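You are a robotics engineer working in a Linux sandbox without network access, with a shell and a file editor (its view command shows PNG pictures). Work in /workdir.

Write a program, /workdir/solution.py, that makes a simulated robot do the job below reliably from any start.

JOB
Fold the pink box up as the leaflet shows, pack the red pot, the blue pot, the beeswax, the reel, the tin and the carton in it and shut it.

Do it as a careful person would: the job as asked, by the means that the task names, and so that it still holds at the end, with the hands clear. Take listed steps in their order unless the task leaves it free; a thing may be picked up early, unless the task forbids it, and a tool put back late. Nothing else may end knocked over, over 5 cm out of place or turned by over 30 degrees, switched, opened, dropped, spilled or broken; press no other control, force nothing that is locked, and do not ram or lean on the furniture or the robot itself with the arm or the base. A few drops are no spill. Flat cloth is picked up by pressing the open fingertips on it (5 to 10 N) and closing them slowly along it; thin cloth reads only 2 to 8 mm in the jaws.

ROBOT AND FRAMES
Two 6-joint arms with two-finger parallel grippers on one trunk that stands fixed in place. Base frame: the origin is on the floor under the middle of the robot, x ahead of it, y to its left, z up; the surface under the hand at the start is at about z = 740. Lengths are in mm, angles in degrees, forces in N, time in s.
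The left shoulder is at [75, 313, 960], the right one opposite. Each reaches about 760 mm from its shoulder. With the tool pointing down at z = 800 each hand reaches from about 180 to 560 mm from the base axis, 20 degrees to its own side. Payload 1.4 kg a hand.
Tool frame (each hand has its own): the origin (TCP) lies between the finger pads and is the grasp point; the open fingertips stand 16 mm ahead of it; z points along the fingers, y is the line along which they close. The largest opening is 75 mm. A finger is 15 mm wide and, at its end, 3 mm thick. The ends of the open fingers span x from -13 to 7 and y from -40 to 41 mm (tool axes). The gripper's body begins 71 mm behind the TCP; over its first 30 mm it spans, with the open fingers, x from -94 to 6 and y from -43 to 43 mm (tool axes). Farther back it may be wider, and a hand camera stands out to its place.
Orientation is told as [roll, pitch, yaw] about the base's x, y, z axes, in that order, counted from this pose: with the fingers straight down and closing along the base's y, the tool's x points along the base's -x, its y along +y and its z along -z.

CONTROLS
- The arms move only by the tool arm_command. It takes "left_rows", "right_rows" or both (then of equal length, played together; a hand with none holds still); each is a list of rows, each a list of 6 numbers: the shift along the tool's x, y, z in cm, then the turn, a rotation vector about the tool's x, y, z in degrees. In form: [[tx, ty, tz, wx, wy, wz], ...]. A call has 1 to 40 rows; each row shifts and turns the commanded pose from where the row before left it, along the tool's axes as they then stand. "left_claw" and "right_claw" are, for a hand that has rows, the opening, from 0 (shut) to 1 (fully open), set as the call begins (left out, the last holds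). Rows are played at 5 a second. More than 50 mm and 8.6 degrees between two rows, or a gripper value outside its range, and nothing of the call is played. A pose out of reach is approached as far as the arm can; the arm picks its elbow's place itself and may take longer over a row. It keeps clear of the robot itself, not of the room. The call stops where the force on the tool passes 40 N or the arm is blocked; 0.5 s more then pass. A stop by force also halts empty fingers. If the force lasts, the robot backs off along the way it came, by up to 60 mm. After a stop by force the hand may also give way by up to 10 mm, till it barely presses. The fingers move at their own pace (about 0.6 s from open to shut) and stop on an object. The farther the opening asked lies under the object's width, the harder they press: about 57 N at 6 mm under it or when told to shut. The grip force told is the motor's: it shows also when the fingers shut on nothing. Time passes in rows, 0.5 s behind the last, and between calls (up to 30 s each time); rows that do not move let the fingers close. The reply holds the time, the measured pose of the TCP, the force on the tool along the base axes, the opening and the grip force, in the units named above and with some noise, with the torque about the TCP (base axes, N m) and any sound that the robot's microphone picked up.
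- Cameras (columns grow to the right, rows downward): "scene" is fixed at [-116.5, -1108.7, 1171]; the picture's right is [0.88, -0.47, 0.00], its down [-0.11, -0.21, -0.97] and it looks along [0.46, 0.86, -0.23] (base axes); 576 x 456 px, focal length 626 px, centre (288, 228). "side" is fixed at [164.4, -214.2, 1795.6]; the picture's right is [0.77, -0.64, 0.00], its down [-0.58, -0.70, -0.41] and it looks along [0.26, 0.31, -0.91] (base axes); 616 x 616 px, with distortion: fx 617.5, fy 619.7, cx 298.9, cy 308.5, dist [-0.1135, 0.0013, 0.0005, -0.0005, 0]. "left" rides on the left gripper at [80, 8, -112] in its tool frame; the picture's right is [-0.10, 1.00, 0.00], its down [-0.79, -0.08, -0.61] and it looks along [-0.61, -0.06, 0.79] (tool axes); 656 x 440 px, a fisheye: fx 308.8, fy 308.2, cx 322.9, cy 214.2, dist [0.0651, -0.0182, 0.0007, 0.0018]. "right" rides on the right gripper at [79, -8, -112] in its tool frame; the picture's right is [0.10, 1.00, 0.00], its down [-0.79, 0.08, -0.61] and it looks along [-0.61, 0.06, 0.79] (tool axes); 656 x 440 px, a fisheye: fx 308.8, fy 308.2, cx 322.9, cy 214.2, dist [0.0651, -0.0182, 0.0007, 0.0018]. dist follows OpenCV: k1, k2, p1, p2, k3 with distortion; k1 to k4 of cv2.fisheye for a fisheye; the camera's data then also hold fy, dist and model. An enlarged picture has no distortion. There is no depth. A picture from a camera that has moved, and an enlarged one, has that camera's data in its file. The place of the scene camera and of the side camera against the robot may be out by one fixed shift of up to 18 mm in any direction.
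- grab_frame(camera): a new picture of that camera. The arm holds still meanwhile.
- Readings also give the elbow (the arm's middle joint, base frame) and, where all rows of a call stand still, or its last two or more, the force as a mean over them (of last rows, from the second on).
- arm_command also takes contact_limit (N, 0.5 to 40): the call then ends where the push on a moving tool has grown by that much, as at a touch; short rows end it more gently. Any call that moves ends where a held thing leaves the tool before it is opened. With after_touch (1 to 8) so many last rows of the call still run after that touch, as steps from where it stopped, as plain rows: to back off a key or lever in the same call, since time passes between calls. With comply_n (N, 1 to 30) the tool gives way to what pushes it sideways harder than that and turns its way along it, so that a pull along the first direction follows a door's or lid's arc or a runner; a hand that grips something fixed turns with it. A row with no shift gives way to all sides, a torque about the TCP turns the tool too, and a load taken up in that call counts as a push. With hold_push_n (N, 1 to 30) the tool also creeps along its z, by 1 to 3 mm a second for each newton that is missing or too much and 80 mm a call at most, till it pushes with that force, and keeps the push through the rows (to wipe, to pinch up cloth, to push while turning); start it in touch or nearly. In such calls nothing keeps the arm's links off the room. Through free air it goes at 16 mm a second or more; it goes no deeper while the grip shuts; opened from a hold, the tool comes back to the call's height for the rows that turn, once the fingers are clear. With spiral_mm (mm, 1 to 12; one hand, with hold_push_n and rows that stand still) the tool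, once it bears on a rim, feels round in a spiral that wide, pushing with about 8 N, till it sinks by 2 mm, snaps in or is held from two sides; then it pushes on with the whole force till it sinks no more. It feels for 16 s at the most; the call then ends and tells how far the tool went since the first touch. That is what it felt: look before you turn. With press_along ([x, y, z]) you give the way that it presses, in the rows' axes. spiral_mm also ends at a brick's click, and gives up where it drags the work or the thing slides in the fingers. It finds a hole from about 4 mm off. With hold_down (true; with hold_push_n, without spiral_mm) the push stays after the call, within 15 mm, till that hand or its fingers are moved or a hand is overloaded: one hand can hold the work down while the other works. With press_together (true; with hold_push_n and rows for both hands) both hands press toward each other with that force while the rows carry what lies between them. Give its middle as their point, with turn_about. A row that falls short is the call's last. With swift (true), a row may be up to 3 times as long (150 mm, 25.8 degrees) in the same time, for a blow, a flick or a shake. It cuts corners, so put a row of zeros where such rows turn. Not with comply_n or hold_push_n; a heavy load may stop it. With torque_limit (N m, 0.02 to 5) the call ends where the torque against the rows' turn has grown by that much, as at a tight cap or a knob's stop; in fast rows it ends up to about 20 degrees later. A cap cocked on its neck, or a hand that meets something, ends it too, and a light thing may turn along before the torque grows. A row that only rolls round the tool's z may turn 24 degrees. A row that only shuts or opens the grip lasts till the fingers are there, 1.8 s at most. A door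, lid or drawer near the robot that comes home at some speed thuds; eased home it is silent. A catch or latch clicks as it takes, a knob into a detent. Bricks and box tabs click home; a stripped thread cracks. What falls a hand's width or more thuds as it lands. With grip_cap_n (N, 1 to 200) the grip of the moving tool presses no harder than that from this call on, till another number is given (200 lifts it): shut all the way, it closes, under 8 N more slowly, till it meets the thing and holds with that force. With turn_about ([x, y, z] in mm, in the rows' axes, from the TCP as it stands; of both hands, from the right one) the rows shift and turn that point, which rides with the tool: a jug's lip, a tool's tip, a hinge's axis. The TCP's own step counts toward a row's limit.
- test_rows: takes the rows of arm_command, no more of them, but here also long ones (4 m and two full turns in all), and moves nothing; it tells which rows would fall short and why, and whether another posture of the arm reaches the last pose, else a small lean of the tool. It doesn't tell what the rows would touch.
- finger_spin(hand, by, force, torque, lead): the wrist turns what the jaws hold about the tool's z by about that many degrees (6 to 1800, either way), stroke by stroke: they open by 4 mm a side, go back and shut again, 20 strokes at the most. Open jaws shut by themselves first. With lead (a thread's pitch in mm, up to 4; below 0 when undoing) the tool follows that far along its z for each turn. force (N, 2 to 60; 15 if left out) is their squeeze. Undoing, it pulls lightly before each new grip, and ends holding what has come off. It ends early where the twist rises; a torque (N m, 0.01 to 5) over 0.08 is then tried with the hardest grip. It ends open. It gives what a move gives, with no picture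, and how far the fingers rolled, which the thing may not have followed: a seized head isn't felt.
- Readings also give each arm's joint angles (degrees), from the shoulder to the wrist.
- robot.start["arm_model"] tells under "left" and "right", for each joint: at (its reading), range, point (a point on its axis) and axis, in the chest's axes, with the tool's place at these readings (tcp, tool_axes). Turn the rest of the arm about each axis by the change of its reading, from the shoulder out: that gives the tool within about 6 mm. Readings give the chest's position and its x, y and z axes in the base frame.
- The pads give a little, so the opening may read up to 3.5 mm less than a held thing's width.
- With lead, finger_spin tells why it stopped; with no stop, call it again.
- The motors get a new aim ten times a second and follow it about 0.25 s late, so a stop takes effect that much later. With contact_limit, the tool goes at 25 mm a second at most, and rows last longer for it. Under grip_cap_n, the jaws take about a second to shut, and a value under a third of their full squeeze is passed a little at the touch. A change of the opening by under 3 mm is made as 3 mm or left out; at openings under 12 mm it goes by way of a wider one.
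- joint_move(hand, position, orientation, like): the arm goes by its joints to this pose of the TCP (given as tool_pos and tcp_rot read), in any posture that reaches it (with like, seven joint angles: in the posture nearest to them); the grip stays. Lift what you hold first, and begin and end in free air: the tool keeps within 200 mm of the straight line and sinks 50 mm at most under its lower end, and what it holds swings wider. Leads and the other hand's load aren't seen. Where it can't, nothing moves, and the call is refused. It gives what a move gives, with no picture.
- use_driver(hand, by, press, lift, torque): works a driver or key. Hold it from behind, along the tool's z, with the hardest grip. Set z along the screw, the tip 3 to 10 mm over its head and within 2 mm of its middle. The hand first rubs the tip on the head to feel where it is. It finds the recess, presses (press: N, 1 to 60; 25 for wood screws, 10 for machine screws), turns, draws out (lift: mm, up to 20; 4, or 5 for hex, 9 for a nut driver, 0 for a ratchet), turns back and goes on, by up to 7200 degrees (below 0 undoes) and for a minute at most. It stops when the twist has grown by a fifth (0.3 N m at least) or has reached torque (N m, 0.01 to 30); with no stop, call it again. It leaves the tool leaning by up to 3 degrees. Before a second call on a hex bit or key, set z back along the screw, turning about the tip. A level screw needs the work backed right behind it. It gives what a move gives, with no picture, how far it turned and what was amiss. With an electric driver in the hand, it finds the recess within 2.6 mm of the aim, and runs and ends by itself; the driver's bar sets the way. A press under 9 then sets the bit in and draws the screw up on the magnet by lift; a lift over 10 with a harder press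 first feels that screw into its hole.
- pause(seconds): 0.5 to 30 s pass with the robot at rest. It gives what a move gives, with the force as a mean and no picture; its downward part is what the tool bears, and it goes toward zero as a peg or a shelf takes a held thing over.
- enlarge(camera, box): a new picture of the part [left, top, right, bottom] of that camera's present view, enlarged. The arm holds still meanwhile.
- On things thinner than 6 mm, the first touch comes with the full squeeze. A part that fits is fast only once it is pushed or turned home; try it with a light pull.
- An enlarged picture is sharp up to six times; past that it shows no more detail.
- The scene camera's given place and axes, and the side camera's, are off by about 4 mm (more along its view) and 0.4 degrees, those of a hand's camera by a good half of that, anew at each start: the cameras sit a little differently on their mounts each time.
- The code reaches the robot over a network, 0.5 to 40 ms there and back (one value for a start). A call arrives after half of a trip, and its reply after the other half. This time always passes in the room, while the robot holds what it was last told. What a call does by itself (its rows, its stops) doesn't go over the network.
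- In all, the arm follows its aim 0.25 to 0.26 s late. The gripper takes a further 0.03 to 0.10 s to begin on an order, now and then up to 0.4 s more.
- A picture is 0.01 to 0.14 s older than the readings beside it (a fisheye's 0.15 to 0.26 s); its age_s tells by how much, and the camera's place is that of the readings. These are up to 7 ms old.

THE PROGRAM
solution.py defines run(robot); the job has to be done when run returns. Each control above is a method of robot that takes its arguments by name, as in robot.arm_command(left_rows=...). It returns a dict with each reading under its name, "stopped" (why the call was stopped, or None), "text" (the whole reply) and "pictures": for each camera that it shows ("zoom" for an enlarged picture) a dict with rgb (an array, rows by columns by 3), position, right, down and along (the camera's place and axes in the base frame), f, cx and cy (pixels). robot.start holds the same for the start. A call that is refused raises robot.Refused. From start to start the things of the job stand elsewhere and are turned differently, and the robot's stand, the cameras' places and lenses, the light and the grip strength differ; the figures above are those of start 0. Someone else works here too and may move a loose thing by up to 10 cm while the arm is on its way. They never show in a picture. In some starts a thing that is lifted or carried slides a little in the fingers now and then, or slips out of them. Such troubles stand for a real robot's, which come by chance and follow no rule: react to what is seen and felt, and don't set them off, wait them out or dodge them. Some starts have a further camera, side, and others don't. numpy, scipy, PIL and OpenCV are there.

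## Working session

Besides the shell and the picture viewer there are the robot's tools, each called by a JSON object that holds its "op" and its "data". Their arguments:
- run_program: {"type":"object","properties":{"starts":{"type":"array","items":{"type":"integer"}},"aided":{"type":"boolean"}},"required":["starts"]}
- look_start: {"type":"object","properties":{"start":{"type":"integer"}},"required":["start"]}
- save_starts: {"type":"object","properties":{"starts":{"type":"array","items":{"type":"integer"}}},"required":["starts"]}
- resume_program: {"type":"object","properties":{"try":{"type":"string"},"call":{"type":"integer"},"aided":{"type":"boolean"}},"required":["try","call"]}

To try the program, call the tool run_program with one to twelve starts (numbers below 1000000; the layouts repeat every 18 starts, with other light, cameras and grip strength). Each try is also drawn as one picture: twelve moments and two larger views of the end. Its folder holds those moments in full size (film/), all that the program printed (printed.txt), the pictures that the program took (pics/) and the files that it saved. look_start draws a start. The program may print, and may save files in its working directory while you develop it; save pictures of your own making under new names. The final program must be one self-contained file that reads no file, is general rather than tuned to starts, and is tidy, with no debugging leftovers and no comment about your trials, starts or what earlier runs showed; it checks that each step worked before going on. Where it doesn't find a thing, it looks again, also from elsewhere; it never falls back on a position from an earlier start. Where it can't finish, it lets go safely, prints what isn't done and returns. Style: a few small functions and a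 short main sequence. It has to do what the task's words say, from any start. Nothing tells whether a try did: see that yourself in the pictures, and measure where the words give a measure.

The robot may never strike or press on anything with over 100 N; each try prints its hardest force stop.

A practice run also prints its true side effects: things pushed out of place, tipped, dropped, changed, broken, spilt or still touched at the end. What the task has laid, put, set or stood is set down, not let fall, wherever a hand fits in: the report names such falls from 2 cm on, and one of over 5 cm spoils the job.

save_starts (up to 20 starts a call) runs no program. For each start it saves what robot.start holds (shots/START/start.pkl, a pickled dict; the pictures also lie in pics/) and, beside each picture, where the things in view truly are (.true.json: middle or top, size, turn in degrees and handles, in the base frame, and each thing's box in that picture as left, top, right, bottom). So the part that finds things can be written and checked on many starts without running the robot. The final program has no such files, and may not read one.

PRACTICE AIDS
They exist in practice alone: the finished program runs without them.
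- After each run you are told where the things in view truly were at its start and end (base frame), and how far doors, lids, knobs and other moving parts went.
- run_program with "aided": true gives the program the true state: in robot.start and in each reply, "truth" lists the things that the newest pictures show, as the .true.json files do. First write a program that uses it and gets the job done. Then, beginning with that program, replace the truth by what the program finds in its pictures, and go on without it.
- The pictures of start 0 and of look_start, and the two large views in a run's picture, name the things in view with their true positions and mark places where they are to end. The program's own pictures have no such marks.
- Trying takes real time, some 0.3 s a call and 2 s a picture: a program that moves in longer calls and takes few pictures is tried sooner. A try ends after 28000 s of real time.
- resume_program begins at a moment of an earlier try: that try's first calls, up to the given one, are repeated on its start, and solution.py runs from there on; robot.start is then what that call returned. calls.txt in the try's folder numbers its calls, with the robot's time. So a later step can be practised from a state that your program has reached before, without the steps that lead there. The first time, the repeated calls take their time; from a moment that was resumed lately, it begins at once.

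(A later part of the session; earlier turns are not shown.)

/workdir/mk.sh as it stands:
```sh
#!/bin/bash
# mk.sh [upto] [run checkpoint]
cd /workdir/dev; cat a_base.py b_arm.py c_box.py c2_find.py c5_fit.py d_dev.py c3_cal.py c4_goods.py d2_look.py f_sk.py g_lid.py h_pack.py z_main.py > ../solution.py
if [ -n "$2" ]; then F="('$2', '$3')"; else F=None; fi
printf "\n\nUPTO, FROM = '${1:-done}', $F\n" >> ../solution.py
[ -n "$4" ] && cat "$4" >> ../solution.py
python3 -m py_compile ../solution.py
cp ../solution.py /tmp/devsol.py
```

```bash
cd /workdir; sed -n 1,400p dev/f_sk.py
```

```text
# Moves about the box

def named(kind, s):
    return kind + '+-'[int(s < 0)]


def other(h):
    return HANDS[h == 'left']


def own(bot, h):
    """The box's axis that points to this hand's side."""
    return V if h == bot.back else -V


def near(bot):
    """The box's axis that points to the robot."""
    return -U * np.sign(bot.box[0, 0])


def finger(bot, tip, line, up, camera, half=0.0, force=(0, 0, 0)):
    """A waypoint in the box's frame: the fingertip `half` along the closing line lies at tip and exerts force."""
    R = bot.box[:3, :3]
    F = R @ np.asarray(force, float)
    return bot.box @ tool_at(tip - line * half, line, up, camera), np.r_[F, np.cross(R @ line * half, F)]


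def claw(h, opening):
    return {} if opening is None else {h + '_claw': float(np.clip(opening / 75, 0, 1))}


def move(bot, h, way, opening=None, **options):
    return bot.go(**{h: way}, **claw(h, opening), **options)


def reach(bot, h, way, opening=None, **options):
    """Bring the hand to a waypoint through free air."""
    for _ in range(2):
        there = bot.swing(**{h: way[0] if isinstance(way, tuple) else way}, **claw(h, opening), grip_cap_n=200, **options)
        bot.anchor(h)
        if there:
            return


def reaches(bot, h, T, margin=6):
    return bot.arms[h].posture(T, margin) is not None


def track(bot, h, way, most=5):
    """Follow waypoints against a resistance that is only roughly known, making up for the lag as it shows."""
    arm, more = bot.arms[h], np.zeros(6)
    for T, push in way:
        move(bot, h, (T, push + more), step=8)
        report(bot, f'  track {rnd(bot.box[:3, :3].T @ (push + more)[:3])}', bot.box, [h])
        more[:3] += 0.7 * (arm.load - (push + more)[:3])
        more *= min(1, most / (np.linalg.norm(more) + 1e-6))


def hold(bot, h, v, lean=30, press=20, u=0, arc=()):
    """Pin the box to the table with the shut fingertips, which come down by way of the arc's points."""
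    def at(z, f=0, v=v):
        return finger(bot, np.array([u, v, z]), V, turned(UP, own(bot, h), lean), near(bot), 0, -f * UP)

    above = [at(z, 0, v) for _, v, z in arc] or [at(100)]
    reach(bot, h, above[0], 0)
    move(bot, h, above[1:] + [at(15), at(9), at(5), at(2), at(3, press)], step=20, hold=1)
    bot.held = h, at(3, press)[1]
    report(bot, 'hold', bot.box, [h])


def let_go(bot, h):
    bot.held = None
    move(bot, h, [pose([0, 0, z]) @ bot.arms[h].now for z in (3, 100)], step=25)
    park(bot, h)


def park(bot, h):
    T = pose([270, 400 * bot.arms[h].side, 930], DOWN)
    if gap(bot.arms[h].goal, T)[0] > 10:
        reach(bot, h, T)


def look(bot, h, v, groups, side=None, height=95):
    """Look at the box from over the place v along it, and note its pose and the angles of the creases named."""
    lean, side = (18, own(bot, h)) if side is None else (8, side)
    names = [n for group in groups for n in group.split()]
    for z in (height, height / 2 + 122):
        reach(bot, h, finger(bot, np.array([0, v, z]) + (lean < 10) * 0.4 * (z - 95) * side, np.cross(UP, side), turned(UP, side, lean), side), 75, hold=2)
        view, eye = View(bot.picture(h)), bot.arms[h].eye()
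        keep(bot, 'look', h, view.pic, names=names, groups=groups, hulls=[g.hull(5) for g in bot.goods])
        for hull in [g.hull(5) for g in bot.goods] + ([apply(bot.box, TRAY)] if v > 200 else []):
            view.hide(apply(inv(eye), hull))
        C, angles, wrong = rough_fit(view, inv(bot.box) @ eye, bot.angles, [group.split() for group in groups])
        if wrong < 0.08 + 0.06 * (angles['lid'] > 45):
            C, bot.angles = fine_fit(view, C, angles, names)
            B = eye @ inv(C)
            bot.box = flat_pose(*B[:2, 3], bearing(B[:, 0]))
            told(bot, names, wrong)
            return view.pic, eye
        print('   look failed', keep.n, round(wrong, 3))
    raise Failed('the box does not look as it should')


def drag(bot, goal):
    """Slide the blank under two fingertips, which go further than it has to because they creep on it."""
    start, ways, far = bot.box, {}, {}
    end = pose(blend(start, goal, 1.2)[:3, 3], blend(start, goal, 1.35)[:3, :3])
    for h, v in ((bot.front, -20), (bot.back, 225)):
        spot = np.array([0, v, CARD]) + near(bot) * np.clip(apply(blend(start, goal, 0.4), [0, v, 0])[0] - 345, -40, 40)
        home = max(((bot.arms[h].points[0] - apply(B, spot)) * [1, 1, 0] for B in (start, end)), key=np.linalg.norm)
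        up, side = turned(UP, unit(home), np.clip(np.linalg.norm(home) / 4 - 105, 0, 35)), heading(115 * bot.arms[h].side)
        ways[h] = [tool_at(apply(blend(start, end, t), spot), np.cross(up, side), up, side) for t in np.linspace(0, 1, 4 + int(gap(start, end)[0] / 30))]
        far[h] = gap(ways[h][0], ways[h][-1])[0]
    press = {h: (4 + 6 * far[h] / max(far.values())) * UP for h in HANDS}
    bot.swing(**{h: pose(60 * UP) @ way[0] for h, way in ways.items()}, left_claw=0, right_claw=0)
    bot.go(**{h: [pose(10 * UP) @ way[0], way[0], (way[0], -press[h])] for h, way in ways.items()}, step=12)
    pull = {h: 0.25 * press[h][2] * unit(way[1][:3, 3] - way[0][:3, 3]) for h, way in ways.items()}
    for i in [*range(1, len(ways[h]))] + [-1] * 6:
        bot.go(**{h: (way[i], pull[h] - press[h]) for h, way in ways.items()}, step=12)
        report(bot, f'drag {rnd(pull["left"]*10)} {rnd(pull["right"]*10)}', goal)
        lag = {h: (apply(way[i], TIP * UP) - apply(bot.arms[h].now, TIP * UP)) * [1, 1, 0] for h, way in ways.items()}
        if i < 0 and max(map(np.linalg.norm, lag.values())) < 4:
            break
        pull = {h: pull[h] + 0.13 * lag[h] for h in HANDS}
        pull = {h: f * min(1, press[h][2] / np.linalg.norm(f)) for h, f in pull.items()}
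    bot.go(**{h: [(way[-1], -press[h]), way[-1], pose(80 * UP) @ way[-1]] for h, way in ways.items()})
    bot.box = goal


# Folding

class Crease:
    """The crease of a panel that lies on the table, in the box's frame, and how the hand h works on it."""

    def __init__(self, name, h, point, out, width, camera, roll, tilts=(0, 0)):
        self.name, self.point, self.out, self.width = name, np.array([*point, 0.0]), out, width
        self.h, self.camera, self.roll, self.tilts = h, camera, roll, tilts


def pry(bot, c, press=20):
    """One finger stands inside the crease, the other presses the panel's edge and lifts it."""
    arm, angle = bot.arms[c.h], bot.angles[c.name]
    inside = 7 + angle / 4
    span = inside + c.width * cos(angle)

    def at(w, roll, f=press, lift=0, share=0):
        line, tilt = turned(c.out, UP, roll), np.interp(roll, (20, 48), c.tilts)
        foot = c.point - inside * c.out + (CARD + lift + 4 * sin(tilt)) * UP
        return finger(bot, foot + share * w * line, line, turned(turned(UP, -c.out, roll), c.camera, tilt), c.camera, (share - 0.5) * w, -f * UP)

    wide = min(75, span + 10)
    reach(bot, c.h, at(wide, 8, 0, 70), wide)
    move(bot, c.h, [at(wide, -3.5, 0, z) for z in (45, 12, 7, 3, 0, -3)] + [at(wide, -3.5, 8, -1, 0.4)], step=15)
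    report(bot, 'landed', bot.box, [c.h])
    move(bot, c.h, at(span - 2, -3.5, 8, -1, 0.4), span - 2, hold=1)
    report(bot, 'closed', bot.box, [c.h])
    move(bot, c.h, at(span - 2, -3.5, press, 0, 0.25))
    move(bot, c.h, at(span - 3, -3.5, press, 0, 0.25), 0, hold=3, grip_cap_n=14)
    report(bot, 'pry', bot.box, [c.h])
    for roll in np.arange(1, 4) * c.roll / 3:
        move(bot, c.h, at(arm.opening - 1, roll), turn=2.5)
        report(bot, f'rolled {roll:.0f}', bot.box, [c.h])
        if arm.opening < c.width / 2:
            break
    move(bot, c.h, at(arm.opening, roll / 3, 10), turn=5)
    move(bot, c.h, at(0.5 * (arm.opening + wide), roll / 3, 8), wide, grip_cap_n=200)
    move(bot, c.h, [at(wide, roll / 6, 3), at(wide, 0, 0, 10), at(wide, 2, 0, 45), at(wide, 8, 0, 70)])


def sweep(bot, c, peak, press):
    """Bring a panel that stands off the table up and over with one finger, and press its crease."""
    angle, r = bot.angles[c.name], c.width - 9

    def at(x, z, f=(0, 0)):
        tilt = np.interp(x / c.width, (0.55, 0.85), (0, 4 + 2 * c.out @ near(bot)))
        line, up = turned(c.out, -UP, tilt), turned(turned(UP, c.out, tilt), c.camera, 10)
        return finger(bot, c.point + x * c.out + z * UP, line, up, c.camera, 37.5, f[0] * c.out + f[1] * UP)

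    def on(t, f):
        if t < 90:
            return at(c.width * cos(t) + 1.5 * sin(t), max(3, c.width * sin(t) - 9), (-f, 0))
        return at(r * cos(t) + 1.5 * sin(t), 1.5 + r * sin(t) - 1.5 * cos(t), (-f * sin(t), f * cos(t)))

    x = c.width * cos(angle) + 13
    reach(bot, c.h, at(x, 75), 75)
    move(bot, c.h, [at(x, max(3, c.width * sin(angle) - 12)), on(angle, 0), on(angle, 1)], step=15)
    report(bot, 'at', bot.box, [c.h])
    track(bot, c.h, [on(t, min(1.5 + t / 38, (t - angle) / 8)) for t in (35, 55, 75, 95, 112, 126, 138) if angle + 5 < t <= peak])
    if not press:
        return move(bot, c.h, [on(90, 0), on(70, 0), on(40, 0), at(45, 80)], step=15)
    move(bot, c.h, (on(peak, 0)[0], at(0, 0, (-0.15 * press, -press))[1]), hold=1)
    report(bot, f'f={press}', bot.box, [c.h])
    move(bot, c.h, [on(peak - 10, 3), on(125, 1), on(105, 0), at(6, c.width), at(12, 80)], step=15)


def crease(bot, c, check, goal, peak, press, ajar=12):
    """Pry a panel up till it is ajar, and fold it over till it rests at goal or beyond."""
    for _ in range(8):
        if bot.angles[c.name] >= goal:
            return
        if bot.angles[c.name] < ajar:
            pry(bot, c)
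        else:
            sweep(bot, c, peak, press)
            peak, press = min(peak + 4, 165), min(press + 4, 24) * (press > 0)
        check()
    raise Failed(f'the {c.name} does not stay folded')


def fold_sides(bot):
    """Stand both side walls up."""
    h = bot.front
    check = lambda: look(bot, h, -90, ['side+', 'side-', 'fear+', 'fear-'])
    hold(bot, bot.back, 62, u=15 * near(bot)[0])
    check()
    for s in -near(bot)[0] * np.array([1, -1]):
        c = Crease(named('side', s), h, (76.5 * s, -45), s * U, 48, -V, 42, (0, 22) if s == near(bot)[0] else (10, 5))
        crease(bot, c, check, 87, 152, 22)
    let_go(bot, bot.back)


def on_ear(bot, name, spot, up, camera, angle, lift=0):
    """The tool's pose with the fingers on both faces of an ear, given on the flat blank."""
    T = panel_poses({'side+': 92, 'side-': 92, name: angle})[name]
    R = T[:3, :3]
    return bot.box @ tool_at(apply(T, [*spot, CARD / 2]) + lift * R @ up, R[:, 2], R @ up, R @ camera)


def turn_ear(bot, h, kind, s):
    """Take an ear by its faces and turn it in as far as the wrist goes."""
    name, d = named(kind, s), own(bot, h)
    angle, ways = bot.angles[name], []
    for camera in (d, -d):
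        at = lambda t, lift=0, camera=camera: on_ear(bot, name, (s * 107, d[1] * 120), s * U, camera, t, lift)
        span = [t for t in np.linspace(angle, 145, 25) if reaches(bot, h, at(t)) and reaches(bot, h, at(t, 45))]
        if span and span[0] < angle + 32:
            ways.append((span[np.argmax(np.diff(span + [999]) > 12)], span[0], at))
    if not ways:
        raise Failed(f'the {name} is out of reach')
    peak, first, at = max(ways, key=lambda way: way[0])
    rest = 0.6 * (peak - 20)
    askew = lambda lift: pose(at(angle, lift)[:3, 3], at(first)[:3, :3])
    reach(bot, h, askew(45), 30 + (first - angle) / 4)
    move(bot, h, [askew(0), at(first)], step=15)
    move(bot, h, at(first), 0, hold=3)
    report(bot, f'pinched {name} {angle:.0f} {first:.0f} {peak:.0f}', bot.box, [h])
    move(bot, h, [at(t) for a, b in ((first, peak), (peak, rest)) for t in [*np.linspace(a, b, int(abs(b - a) / 6) + 2), b]])
    move(bot, h, at(rest), 24, hold=1)
    move(bot, h, at(rest, 45), step=15)


def set_ear(bot, h, kind, s):
    """Lead an ear on with one finger, then squeeze it against its side wall so that it stays square."""
    d, wide = own(bot, h), 56
    def at(angle, z=31, f=0):
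        along, out = turned(d, -s * U, angle), turned(s * U, d, angle)
        tip = 76.5 * s * U + 78.6 * d + 41 * along + np.interp(angle, (90, 135), (7, 3)) * out + z * UP
        return finger(bot, tip, s * U, turned(UP, d, 25), d, -wide / 2, -f * out)
    angle = bot.angles[named(kind, s)]
    reach(bot, h, at(angle - 22, 85), wide)
    move(bot, h, [at(angle - 22), at(angle)] + [at(t, f=1.2) for t in range(90, 136, 15)], step=12, hold=1)
    report(bot, 'led', bot.box, [h])
    move(bot, h, at(135), 0, hold=5)
    report(bot, 'squeezed', bot.box, [h])
    move(bot, h, at(135), wide, hold=2)
    move(bot, h, [at(t) for t in (120, 105, 90, 75)] + [at(75, 85)], step=15)


def fold_ears(bot, h, kind):
    """Turn in both ears at this hand's end of the box."""
    d, ears = own(bot, h)[1], [kind + '+', kind + '-']
    park(bot, h)
    hold(bot, other(h), -d * 112)
    for _ in range(6):
        look(bot, h, d * 75, ['side+', 'side-', *ears])
        if min(bot.angles[n] for n in ears) >= 84:
            park(bot, h)
            let_go(bot, other(h))
            return
        for s, name in zip((1, -1), ears):
            if bot.angles[name] < 84:
                (turn_ear if bot.angles[name] < 55 else set_ear)(bot, h, kind, s)
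    raise Failed('the ears do not stay turned in')


def raise_front(bot, h, camera):
    """Slide the lower finger under the front and stand the front wall up."""
    def at(x, z, f=(0, 0), lean=50):
        return finger(bot, np.array([0, -81.5 - x, z]), turned(V, UP, lean), turned(UP, -V, lean), camera, -37.5, [0, f[0], f[1]])
    reach(bot, h, at(116, 60, lean=45), 75)
    move(bot, h, [at(114, 6), at(112, 1, (0, -5)), at(101, 1, (2, -5)), at(90, 1, (2, -4))], step=10, hold=1)
    report(bot, 'edge', bot.box, [h])
    for w in (at(84, 25, (1, 1)), at(60, 35, (1, 1)), at(32, 37, (1.5, 1.5), 45), at(10, 40, (3, 1), 45)):
        move(bot, h, w, step=8)
        report(bot, 'front', bot.box, [h])
    move(bot, h, [at(35, 45, lean=45), at(125, 60, lean=45)], step=12)
    report(bot, 'front rest', bot.box, [h])


def roll_front(bot, h, camera):
    """With one finger behind the front wall, press the inner wall down with the other."""
    def at(a, b, f=(0, 0)):
        A, B = (np.array([0, -81.5 + p[0], p[1]]) for p in (a, b))
        line = unit(A - B)
        return finger(bot, (A + B) / 2, line, np.cross(U, line), camera, 0, [0, *f]), np.linalg.norm(A - B)

    def on(front, total, r=35):
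        T = panel_poses({'front': front, 'roll': total})['inner']
        return apply(T, [0, -135.5 - r, 0])[1:] + [81.5, 0]

    front, total = bot.angles['front'], bot.angles['roll']
    pair = lambda a, f=(0, 0): at(a, a - [39, 39], f)[0]
    wall = lambda a: np.array([-1.5 - 20 * cos(a), 20])
    if total < 80:
        first = on(front, total)
        reach(bot, h, pair(first + [-45, 20]), 55)
        move(bot, h, [pair(first - [30, 0]), pair(first)], step=15)
        steps = ((65, total + 8, (0.5, 0)), (83, total + 18, (1.5, -0.5)), (83, 45, (1, -2)), (80, 70, (0, -4)))
        move(bot, h, [pair(on(a, t), f) for a, t, f in steps], step=8)
        report(bot, 'up', bot.box, [h])
    else:
        (T, _), w = at(on(front, total, 37) + [6, 8], wall(front) - [8, 0])
        reach(bot, h, T @ pose(-70 * UP), w)
        move(bot, h, T, step=15)
    for a, t in ((82, 90), (82, 105), (84, 120), (86, 135), (88, 150)):
        if t > min(total, 140):
            way, w = at(on(a, t, 37), wall(a), (-1.5, -5))
            move(bot, h, way, w, turn=4, hold=1)
            report(bot, f'roll {t} w={w:.0f}', bot.box, [h])
    move(bot, h, at((20, 16), (-1.5, 16), (0, -2))[0], 21, hold=1)
    report(bot, 'low', bot.box, [h])


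def lock_front(bot, h, camera, clicks):
    """Squeeze the two walls together, and stroke the inner one down with a light grip till its tabs click home."""
    at = lambda z, f=0, v=-78.5: finger(bot, np.array([0, v, z]), V, UP, camera, 0, -f * UP)
    for cap in (7, 9, 6, 12):
        move(bot, h, at(32, -2, -76), 20, grip_cap_n=200)
        move(bot, h, at(30), 0, hold=4)
        report(bot, 'squeeze', bot.box, [h])
        move(bot, h, at(30), 0, hold=4, grip_cap_n=5)
        move(bot, h, [at(27, 8), at(12, 2 * cap + 2)], 0, step=4, hold=2, grip_cap_n=cap)
        report(bot, 'stroke', bot.box, [h])
        move(bot, h, at(14))
        if bot.clicks >= clicks:
            break
    move(bot, h, at(14, 0, -74), 30, hold=2, grip_cap_n=200)
    report(bot, 'open', bot.box, [h])
    move(bot, h, at(75, 0, -74), step=15)


def seat_front(bot, h):
    """Press on the top of the rolled wall till its tabs are home."""
    on = lambda z, f=0: finger(bot, np.array([0, -75, z]), U, UP, -V, 0, -f * UP)
    reach(bot, h, on(75), 60)
    move(bot, h, [on(58), on(53), on(48), on(48, 22)], hold=2, step=10)
    report(bot, 'seated', bot.box, [h])
    move(bot, h, [on(52), on(90)])


def fold_front(bot):
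    """Stand the front wall up, roll it over the ears and lock its tabs in the slots."""
    h, clicks, roll = bot.front, bot.clicks + 2, 29
    hold(bot, bot.back, 34, 20, u=16 * near(bot)[0])
    raised = False
    for _ in range(12):
        look(bot, h, -120, ['front roll'], near(bot))
        front, total = bot.angles['front'], bot.angles['front'] + bot.angles['roll']
        if front > 80 and (bot.clicks >= clicks or total > 260):
            bot.angles['roll'] = 180.0
            park(bot, h)
            let_go(bot, bot.back)
            return
        if front > 30:
            checkpoint(bot, 'raised')
            roll_front(bot, h, near(bot))
            lock_front(bot, h, near(bot), clicks)
            if bot.clicks > clicks - 2:
                seat_front(bot, h)
        elif total > 25 or total > 6 and not raised:
            raise_front(bot, h, near(bot))
            raised = True
        else:
            pry(bot, Crease('roll', h, (0, -129.5), -V, 53.2, near(bot), roll), 18)
            roll, raised = min(roll + 3, 35), False
    raise Failed('the front wall is not locked')
```

View /workdir/runs/098_start110/film.png

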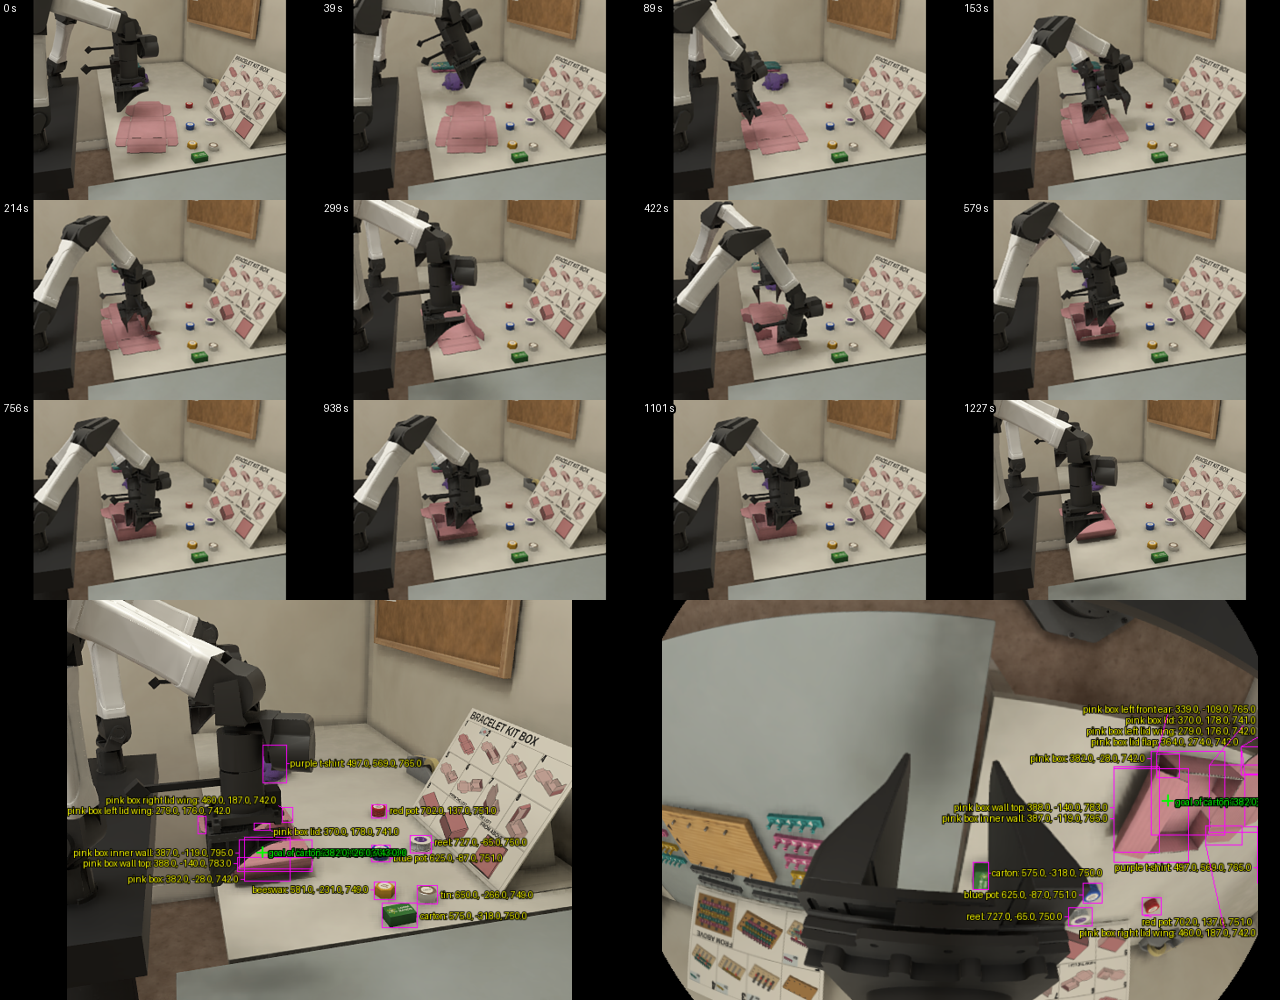

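```bash
cd /workdir/runs/098_start110; ls; ls pics | head -80; sed -n 195,330p calls.txt | cut -c1-220
```

```text
calls.txt
film
film.png
pics
printed.txt
solution.py
000_left.json
000_left.png
000_right.json
000_right.png
000_scene.json
000_scene.png
000_side.json
000_side.png
006_left.json
006_left.png
008_right.json
008_right.png
012_left.json
012_left.png
014_right.json
014_right.png
018_left.json
018_left.png
020_right.json
020_right.png
024_left.json
024_left.png
026_right.json
026_right.png
030_left.json
030_left.png
032_right.json
032_right.png
036_left.json
036_left.png
038_right.json
038_right.png
041_left.json
041_left.png
044_right.json
044_right.png
047_left.json
047_left.png
049_right.json
049_right.png
053_left.json
053_left.png
055_right.json
055_right.png
070_left.json
070_left.png
072_right.json
072_right.png
076_left.json
076_left.png
078_right.json
078_right.png
082_left.json
082_left.png
084_right.json
084_right.png
088_left.json
088_left.png
090_right.json
090_right.png
094_left.json
094_left.png
096_right.json
096_right.png
103_right.json
103_right.png
121_right.json
121_right.png
138_right.json
138_right.png
154_right.json
154_right.png
166_right.json
166_right.png
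179_right.json
179_right.png
194_right.json
194_right.png
210_right.json
210_right.png
195 330.7 s arm_command
196 333.3 s arm_command
197 334.6 s arm_command
198 336.1 s arm_command
199 342.0 s arm_command
200 343.1 s arm_command
201 344.3 s arm_command
202 346.2 s arm_command
203 347.2 s pause
204 347.2 s grab_frame
205 349.4 s arm_command
206 352.4 s arm_command
207 354.1 s arm_command
208 356.1 s arm_command
209 358.2 s arm_command
210 365.1 s arm_command
211 366.4 s arm_command
212 367.9 s arm_command
213 376.5 s arm_command
214 377.6 s arm_command
215 378.8 s arm_command
216 383.5 s arm_command
217 384.5 s pause
218 384.5 s grab_frame
219 387.2 s arm_command
220 390.2 s arm_command
221 391.9 s arm_command
222 393.4 s arm_command
223 395.6 s arm_command
224 397.1 s arm_command
225 398.1 s pause
226 398.1 s grab_frame
227 403.4 s arm_command
228 407.6 s arm_command
229 410.3 s arm_command
230 412.7 s arm_command
231 417.8 s arm_command
232 421.8 s arm_command
233 422.8 s pause
234 422.8 s grab_frame
235 426.7 s arm_command
236 428.0 s arm_command
237 429.5 s arm_command
238 438.3 s arm_command
239 439.4 s arm_command
240 440.5 s arm_command
241 441.7 s arm_command
242 444.1 s arm_command
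243 445.4 s arm_command
244 446.9 s arm_command
245 453.3 s arm_command
246 454.4 s arm_command
247 455.6 s arm_command
248 457.7 s arm_command
249 458.7 s pause
250 458.7 s grab_frame
251 461.5 s arm_command
252 464.4 s arm_command
253 466.2 s arm_command
254 467.7 s arm_command
255 469.9 s arm_command
256 476.7 s arm_command
257 478.0 s arm_command
258 479.5 s arm_command
259 487.5 s arm_command
260 488.6 s arm_command
261 489.7 s arm_command
262 494.5 s arm_command
263 495.5 s pause
264 495.5 s grab_frame
265 498.2 s arm_command
266 501.2 s arm_command
267 502.9 s arm_command
268 504.5 s arm_command
269 506.6 s arm_command
270 508.1 s arm_command
271 509.1 s pause
272 509.1 s grab_frame
273 514.4 s arm_command
274 518.6 s arm_command
275 520.9 s arm_command
276 524.2 s arm_command
277 529.5 s arm_command
278 532.4 s arm_command
279 533.4 s pause
280 533.4 s grab_frame
281 535.7 s arm_command
282 539.5 s arm_command
283 540.4 s arm_command
284 542.4 s arm_command
285 548.5 s arm_command
286 550.2 s arm_command
287 552.1 s arm_command
288 553.9 s arm_command
289 555.6 s arm_command
290 556.6 s arm_command
291 558.7 s arm_command
292 560.0 s arm_command
293 561.0 s pause
294 561.1 s grab_frame
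295 565.0 s arm_command
296 568.6 s arm_command
297 570.0 s arm_command
298 571.3 s arm_command
299 572.6 s arm_command
300 573.7 s arm_command
301 576.5 s arm_command
302 579.2 s arm_command
303 580.2 s pause
304 580.2 s grab_frame
305 584.1 s arm_command
306 587.6 s arm_command
307 589.0 s arm_command
308 590.3 s arm_command
309 591.6 s arm_command
310 592.8 s arm_command
311 595.5 s arm_command
312 598.3 s arm_command
313 599.3 s pause
314 599.3 s grab_frame
315 603.1 s arm_command
316 604.4 s arm_command
317 608.0 s arm_command
318 609.1 s arm_command
319 610.4 s arm_command
320 611.8 s arm_command
321 613.1 s arm_command
322 614.6 s arm_command
323 616.6 s arm_command
324 620.0 s arm_command
325 622.0 s arm_command
326 625.4 s arm_command
327 627.4 s arm_command
328 628.9 s arm_command
329 632.3 s arm_command
330 635.0 s arm_command
```

```bash
cd /workdir; cat dev/d_dev.py dev/z_main.py dev/d2_look.py; cat km.py mont.py
```

```text
import pickle, sys
np.set_printoptions(suppress=True, precision=2, linewidth=170)
LOG = open('log.txt', 'w', buffering=1)
SHORT = {'left side': 'side-', 'right side': 'side+', 'left front ear': 'fear-', 'right front ear': 'fear+', 'left back ear': 'bear-', 'right back ear': 'bear+',
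         'left lid wing': 'wing-', 'right lid wing': 'wing+', 'front wall': 'front', 'wall top': 'top', 'inner wall': 'inner', 'back wall': 'back', 'lid': 'lid', 'lid flap': 'flap'}


def print(*a):
    LOG.write(' '.join(str(x) for x in a) + '\n')


def truth(r):
    t = {x['name']: x for x in r.get('truth', [])}
    b = t.get('pink box')
    return (b and (*b['centre'], b['yaw'], b['tilt'])), {SHORT[k[9:]]: v['now'] for k, v in t.items() if k[9:] in SHORT}


def true_box(r):
    b = truth(r)[0]
    return flat_pose(b[0], b[1], b[3])


def tip_pose(p, yaw, lean=(0, 0), at=(0, 0, TIP)):
    """lean: where the fingers point, as degrees toward +x and +y."""
    R = rotv([lean[1], -lean[0], 0]) @ rpy(0, 0, yaw)
    return pose(np.asarray(p, float) - R @ at, R)


def rnd(x):
    return '(' + ','.join(f'{v:.0f}' for v in x) + ')'


def report(bot, tag, B, hands=HANDS):
    s = f'{tag}'
    for h in hands:
        a = bot.arms[h]
        n, g = apply(inv(B) @ a.now, [0, 0, TIP]), apply(inv(B) @ a.goal, [0, 0, TIP])
        s += f' {h[0]} {rnd(n)} d{rnd(n - g)} e{rnd(B[:3, :3].T @ vec(a.now[:3, :3] @ a.goal[:3, :3].T) * 10)} F{rnd(-B[:3, :3].T @ a.force)} o{a.opening:.0f}'
    b, ang = truth(bot.reply)
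    old, bot.told = getattr(bot, 'told', {}), {**getattr(bot, 'told', {}), **ang}
    print(s, '|', b and [round(b[i]) for i in (0, 1, 2, 3)], ' '.join(f'{k}={v:.1f}' for k, v in sorted(ang.items()) if abs(v - old.get(k, 0)) > 1.5 or k in getattr(bot, 'watch', ())), *heard(bot))


def heard(bot):
    return [l for l in bot.reply["text"].splitlines() if "hear" in l or "click" in l]


def full(bot):
    a = truth(snap(bot, bot.box, 'scene', 45, (-65, -60, 35)))[1]
    a.update(truth(snap(bot, bot.box, 'side', 45, (65, -60, 35)))[1])
    print('      ', ' '.join(f'{k}={v:.1f}' for k, v in sorted(a.items()) if abs(v) > .5))


def snap(bot, B, cam='side', w=170, at=(0, 0, 20)):
    p = bot.robot.start['pictures'].get(cam) or bot.cams[cam]
    c = apply(inv(cam_pose(p)) @ B, at)
    q, r = project(p, c), w / c[2] * p['f']
    H, W = p['rgb'].shape[:2]
    return bot.robot.enlarge(camera=cam, box=[int(max(0, q[0] - r)), int(max(0, q[1] - r)), int(min(W, q[0] + r)), int(min(H, q[1] + r))])


def keep(bot, tag, h, pic, **more):
    arm = bot.arms[h]
    keep.n = getattr(keep, 'n', 0) + 1
    pickle.dump(dict(tag=tag, h=h, pic=pic, q=arm.q, C=arm.now @ arm.mount, opening=arm.opening, box=bot.box, angles=dict(getattr(bot, 'angles', {})),
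                     truth=bot.last.get('truth') if hasattr(bot, 'last') else None, **more), open(f'k{keep.n:03d}_{tag}.pkl', 'wb'))


class Counted:
    def __init__(self, robot, n=0, start=None):
        self.seen = {}
        self.r, self.n, self.start, self.Refused = robot, n, start or robot.start, robot.Refused

    def __getattr__(self, k):
        def call(**kw):
            self.n += 1
            r = getattr(self.r, k)(**kw)
            self.seen.update(truth(r)[1])
            return r
        return call


def checkpoint(bot, name):
    state = {k: v for k, v in bot.__dict__.items() if k not in ('robot', 'arms', 'fit', 'goods', 'last')}
    pickle.dump((bot.robot.n, bot.robot.start, {h: a.__dict__ for h, a in bot.arms.items()}, state, [g.__dict__ for g in bot.goods]), open(f'ck_{name}.pkl', 'wb'))
    print('CHECKPOINT', name, bot.robot.n, f"t={bot.reply['time_s']:.0f}")


def resume(robot, run, name):
    import glob
    n, start, arms, state, things = pickle.load(open(sorted(glob.glob(f'/workdir/runs/{run}*/ck_{name}.pkl'), key=len)[0], 'rb'))
    bot = Bot(Counted(robot, n, start))
    bot.__dict__.update(state)
    bot.goods = goods()
    for g, t in zip(bot.goods, things):
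        g.spot, g.yaw = t['spot'], t['yaw']
    for h in HANDS:
        bot.arms[h].__dict__.update(arms[h])
    return bot


# The job

def find_box(bot, shots=()):
    """Calibrate both arms on the flat blank and note where it lies."""
    for stances in (SIGHTS, SURVEYS[:2] + SIGHTS, SIGHTS):
        shots = list(shots)
        for stance in stances:
            shift = 0 if bot.box is None else np.clip(0.6 * apply(bot.box, [0, 70, 0])[1] - 15, -130, 130)
            stand(bot, stance, shift, left_claw=0, right_claw=0)
            shots += sight(bot)
        if min(sum(shot[0] == h for shot in shots) for h in HANDS) > 2:
            worst = calibrate(bot, bot.shots[:1] + [shots])
            print('calibrated', len(shots), round(worst, 1), bot.box[:2, 3], round(bearing(bot.box[:, 0]), 1), truth(bot.last)[0])
            if worst < 5:
                if truth(bot.last)[0]: bot.delta = bot.box @ inv(true_box(bot.last))
                bot.shots.append(shots)
                return
        shots = []
    raise Failed('the box is not to be seen')


def find_all(bot):
    """Find the blank, the things and the free table, and choose where to fold."""
    find_box(bot, sight(bot, bot.robot.start['pictures']))
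    maps = [bare_table(bot, *view) for view in survey(bot, bot.goods)]
    bot.spots, bot.room = maps[0][0], np.max([room for _, room in maps], 0)
    way = np.sign(bot.box[0, 0])
    bot.back, bot.front = HANDS[::int(way)]
    bot.home = flat_pose(385, -40 * way, 90 - 90 * way)


def lay_out(bot):
    """Make room, and slide the blank to where both hands can work on it."""
    for _ in range(7):
        clear_table(bot)
        far, askew = gap(bot.box, bot.home)
        if far < 14 and askew < 4:
            return
        drag(bot, bot.home)
        find_box(bot)
    raise Failed('the box does not slide into reach')


def withdraw(bot):
    """Set down what is being carried, let go and take both hands away."""
    bot.held = None
    for h, arm in bot.arms.items():
        try:
            if h == bot.carrier:
                move(bot, h, pose((TABLE + 6 - apply(arm.now, TIP * UP)[2]) * UP) @ arm.now, step=10, hold=1)
            move(bot, h, arm.now, arm.opening + 12, hold=3, grip_cap_n=200)
            move(bot, h, pose(max(0, TABLE + 130 - arm.now[2, 3]) * UP) @ arm.now @ pose(-30 * UP), step=15)
            park(bot, h)
        except (Failed, bot.robot.Refused):
            print(f'The {h} hand is not parked.')


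STEPS = [('found', find_all), ('cleared', clear_table), ('laid', lay_out), ('sides', fold_sides), ('fears', lambda bot: fold_ears(bot, bot.front, 'fear')), ('bears', lambda bot: fold_ears(bot, bot.back, 'bear')),
         ('tray', fold_front), ('gathered', gather), ('open', raise_back), ('edges', fold_lid_edges),
         ('packed', lambda bot: [pack(bot, g) for g in bot.goods]), ('done', shut_lid)]


def run(robot):
    names = [n for n, _ in STEPS]
    if FROM:
        bot = resume(robot, *FROM)
    else:
        bot = Bot(Counted(robot))
    try:
        for name, step in STEPS[names.index({'raised': 'bears', 'flap': 'open'}.get(FROM[1], FROM[1])) + 1 if FROM else 0:names.index(UPTO) + 1]:
            step(bot)
            checkpoint(bot, name)
    except (Failed, robot.Refused) as e:
        print('FAILED', e)
        withdraw(bot)


def true_spot(bot, good):
    for t in bot.last.get('truth', []):
        if t['name'] == good.name and hasattr(bot, 'delta'):
            return apply(bot.delta, t['centre']).round(1), t['yaw'], t.get('tilt')


def told(bot, names, wrong):
    b, a = truth(bot.last)[0], dict(bot.robot.seen)
    if 'top' in a and 'inner' in a:
        a['roll'] = a['top'] + a['inner']
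    print('   look', keep.n, f"t={bot.reply['time_s']:.0f} wrong={wrong:.3f}", rnd([*bot.box[:2, 3], bearing(bot.box[:, 0])]), b and rnd(b), ' '.join(f'{n}={bot.angles[n]:.1f}/{a.get(n, np.nan):.0f}' for n in names))
import sys,glob,pickle,numpy as np
from PIL import Image
fs=[]
for a in sys.argv[2:]:
    run,sel=a.split(':')
    for k in sel.split(','):
        R=sorted(glob.glob(f'/workdir/runs/{run}*'),key=len)[0]; fs+=sorted(glob.glob(f'{R}/k{int(k):03d}_*.pkl' if k.isdigit() else f'{R}/k*_{k}.pkl'))
w=int(sys.argv[1]); ims=[Image.fromarray(pickle.load(open(f,'rb'))['pic']['rgb']) for f in fs]; ims=[i.resize((w,int(i.height*w/i.width))) for i in ims]
c=min(len(ims),1650//w); h=max(i.height for i in ims)
W=Image.new('RGB',(w*c,h*((len(ims)+c-1)//c)))
for k,i in enumerate(ims): W.paste(i,(w*(k%c),h*(k//c)))
W.save('/workdir/pics/m1.png'); print([f.split('/')[-1][:-4] for f in fs])
import sys,glob
from PIL import Image
d=sorted(glob.glob(f'runs/{sys.argv[1]}*'))[int(sys.argv[5]) if len(sys.argv)>5 else 0]
pat=sys.argv[2] if len(sys.argv)>2 else 'zoom'
fs=sorted(glob.glob(f'{d}/pics/*{pat}.png'))
if len(sys.argv)>3 and sys.argv[3]!='all': fs=eval(f'fs[{sys.argv[3]}]') if ':' in sys.argv[3] else [fs[int(i)] for i in sys.argv[3].split(',')]
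w=int(sys.argv[4]) if len(sys.argv)>4 else 400
ims=[Image.open(f) for f in fs]; ims=[i.resize((w,int(i.height*w/i.width))) for i in ims]
c=min(len(ims),1650//w); h=max(i.height for i in ims)
W=Image.new('RGB',(w*c,h*((len(ims)+c-1)//c)))
for k,i in enumerate(ims): W.paste(i,(w*(k%c),h*(k//c)))
W.save('pics/m1.png'); print([f.split('/')[-1][:-4] for f in fs])
```

```bash
cd /workdir; ls runs/098_start110/pics/*right.png | awk -F/ '{printf "%s ", $NF}'; echo; python3 mont.py 098_start110 right "-14:" 410; cat runs/098_start110/printed.txt; sed -n 330,420p runs/098_start110/calls.txt | cut -c1-200 | grep -v "arm_command$"
```

```text
000_right.png 008_right.png 014_right.png 020_right.png 026_right.png 032_right.png 038_right.png 044_right.png 049_right.png 055_right.png 072_right.png 078_right.png 084_right.png 090_right.png 096_right.png 103_right.png 121_right.png 138_right.png 154_right.png 166_right.png 179_right.png 194_right.png 210_right.png 220_right.png 238_right.png 254_right.png 263_right.png 322_right.png 337_right.png 348_right.png 358_right.png 398_right.png 433_right.png 469_right.png 504_right.png 540_right.png 573_right.png 606_right.png 642_right.png 
['254_right', '263_right', '322_right', '337_right', '348_right', '358_right', '398_right', '433_right', '469_right', '504_right', '540_right', '573_right', '606_right', '642_right']
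Stopped: the front wall is not locked. Not done: locking the front wall, bringing the things within reach, folding the back wall up, folding the wings and the flap, packing the red pot, packing the blue pot, packing the beeswax, packing the reel, packing the tin, packing the carton, shutting the lid.
350 674.3 s joint_move
351 675.3 s pause
352 675.3 s grab_frame
383 740.3 s joint_move
384 741.3 s pause
385 741.3 s grab_frame
417 809.7 s joint_move
418 810.7 s pause
419 810.7 s grab_frame
```

View /workdir/pics/m1.png

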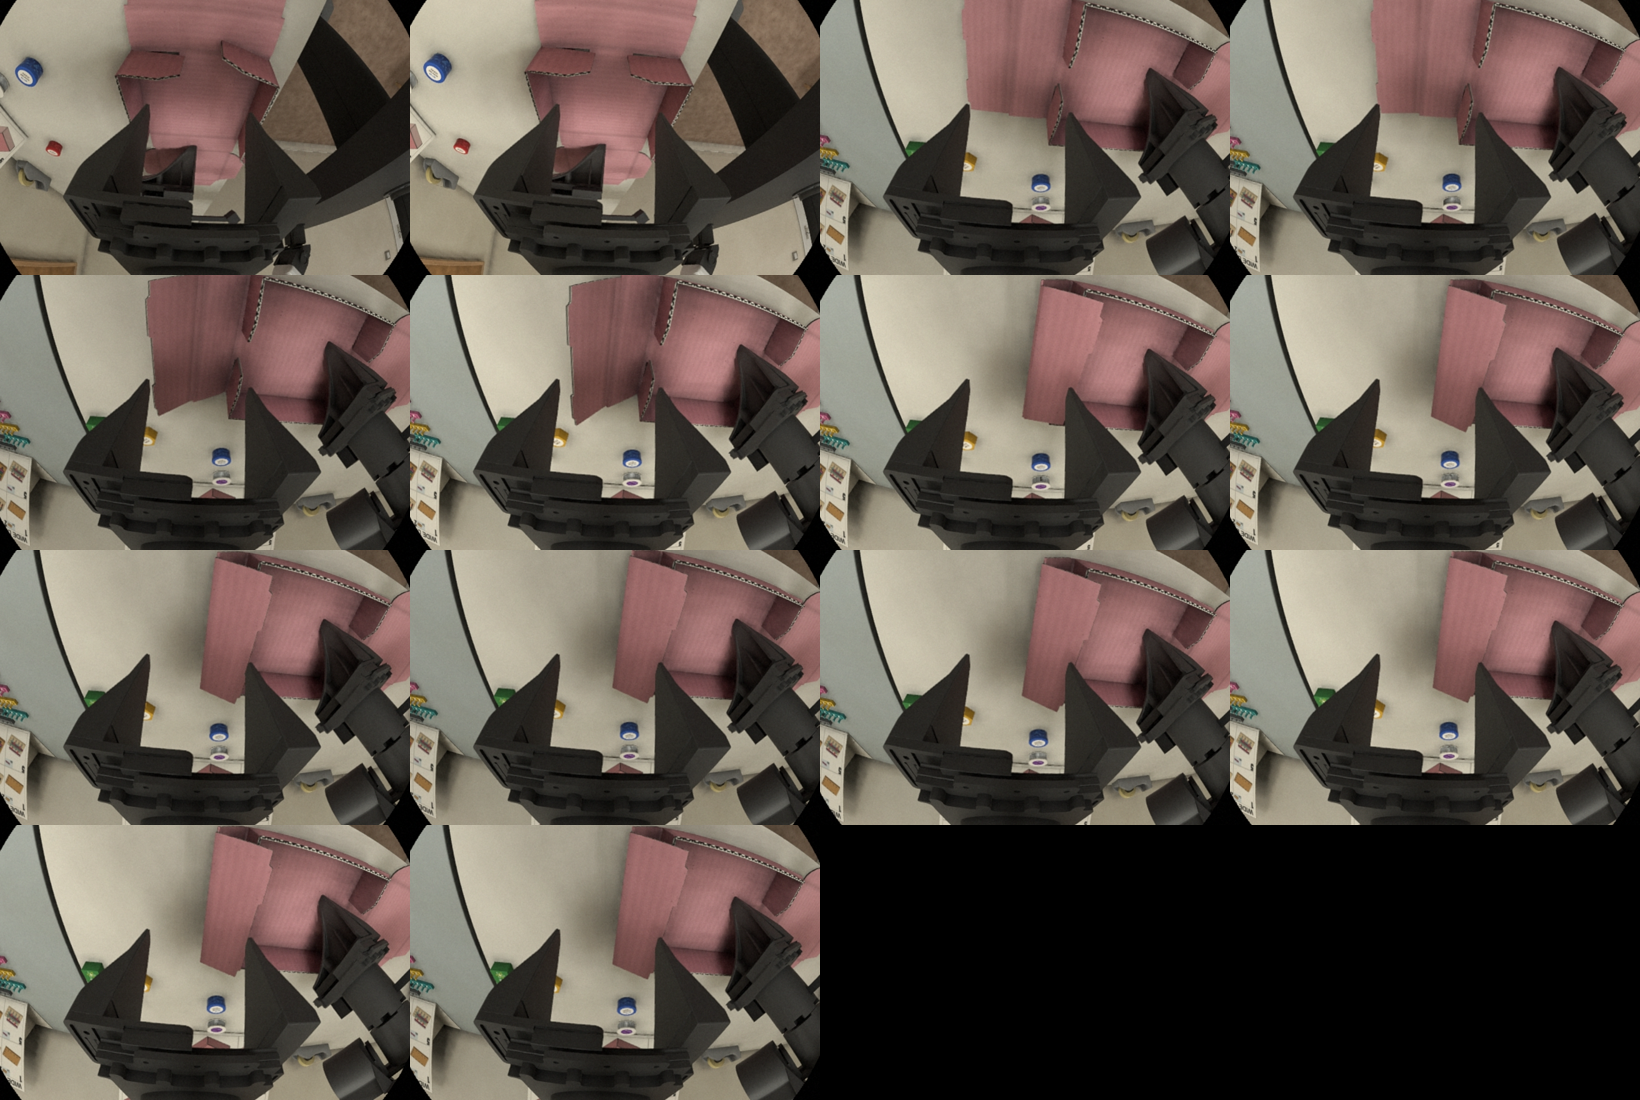

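```bash
cd /workdir; ./mk.sh gathered; echo ok
```

```text
ok
```

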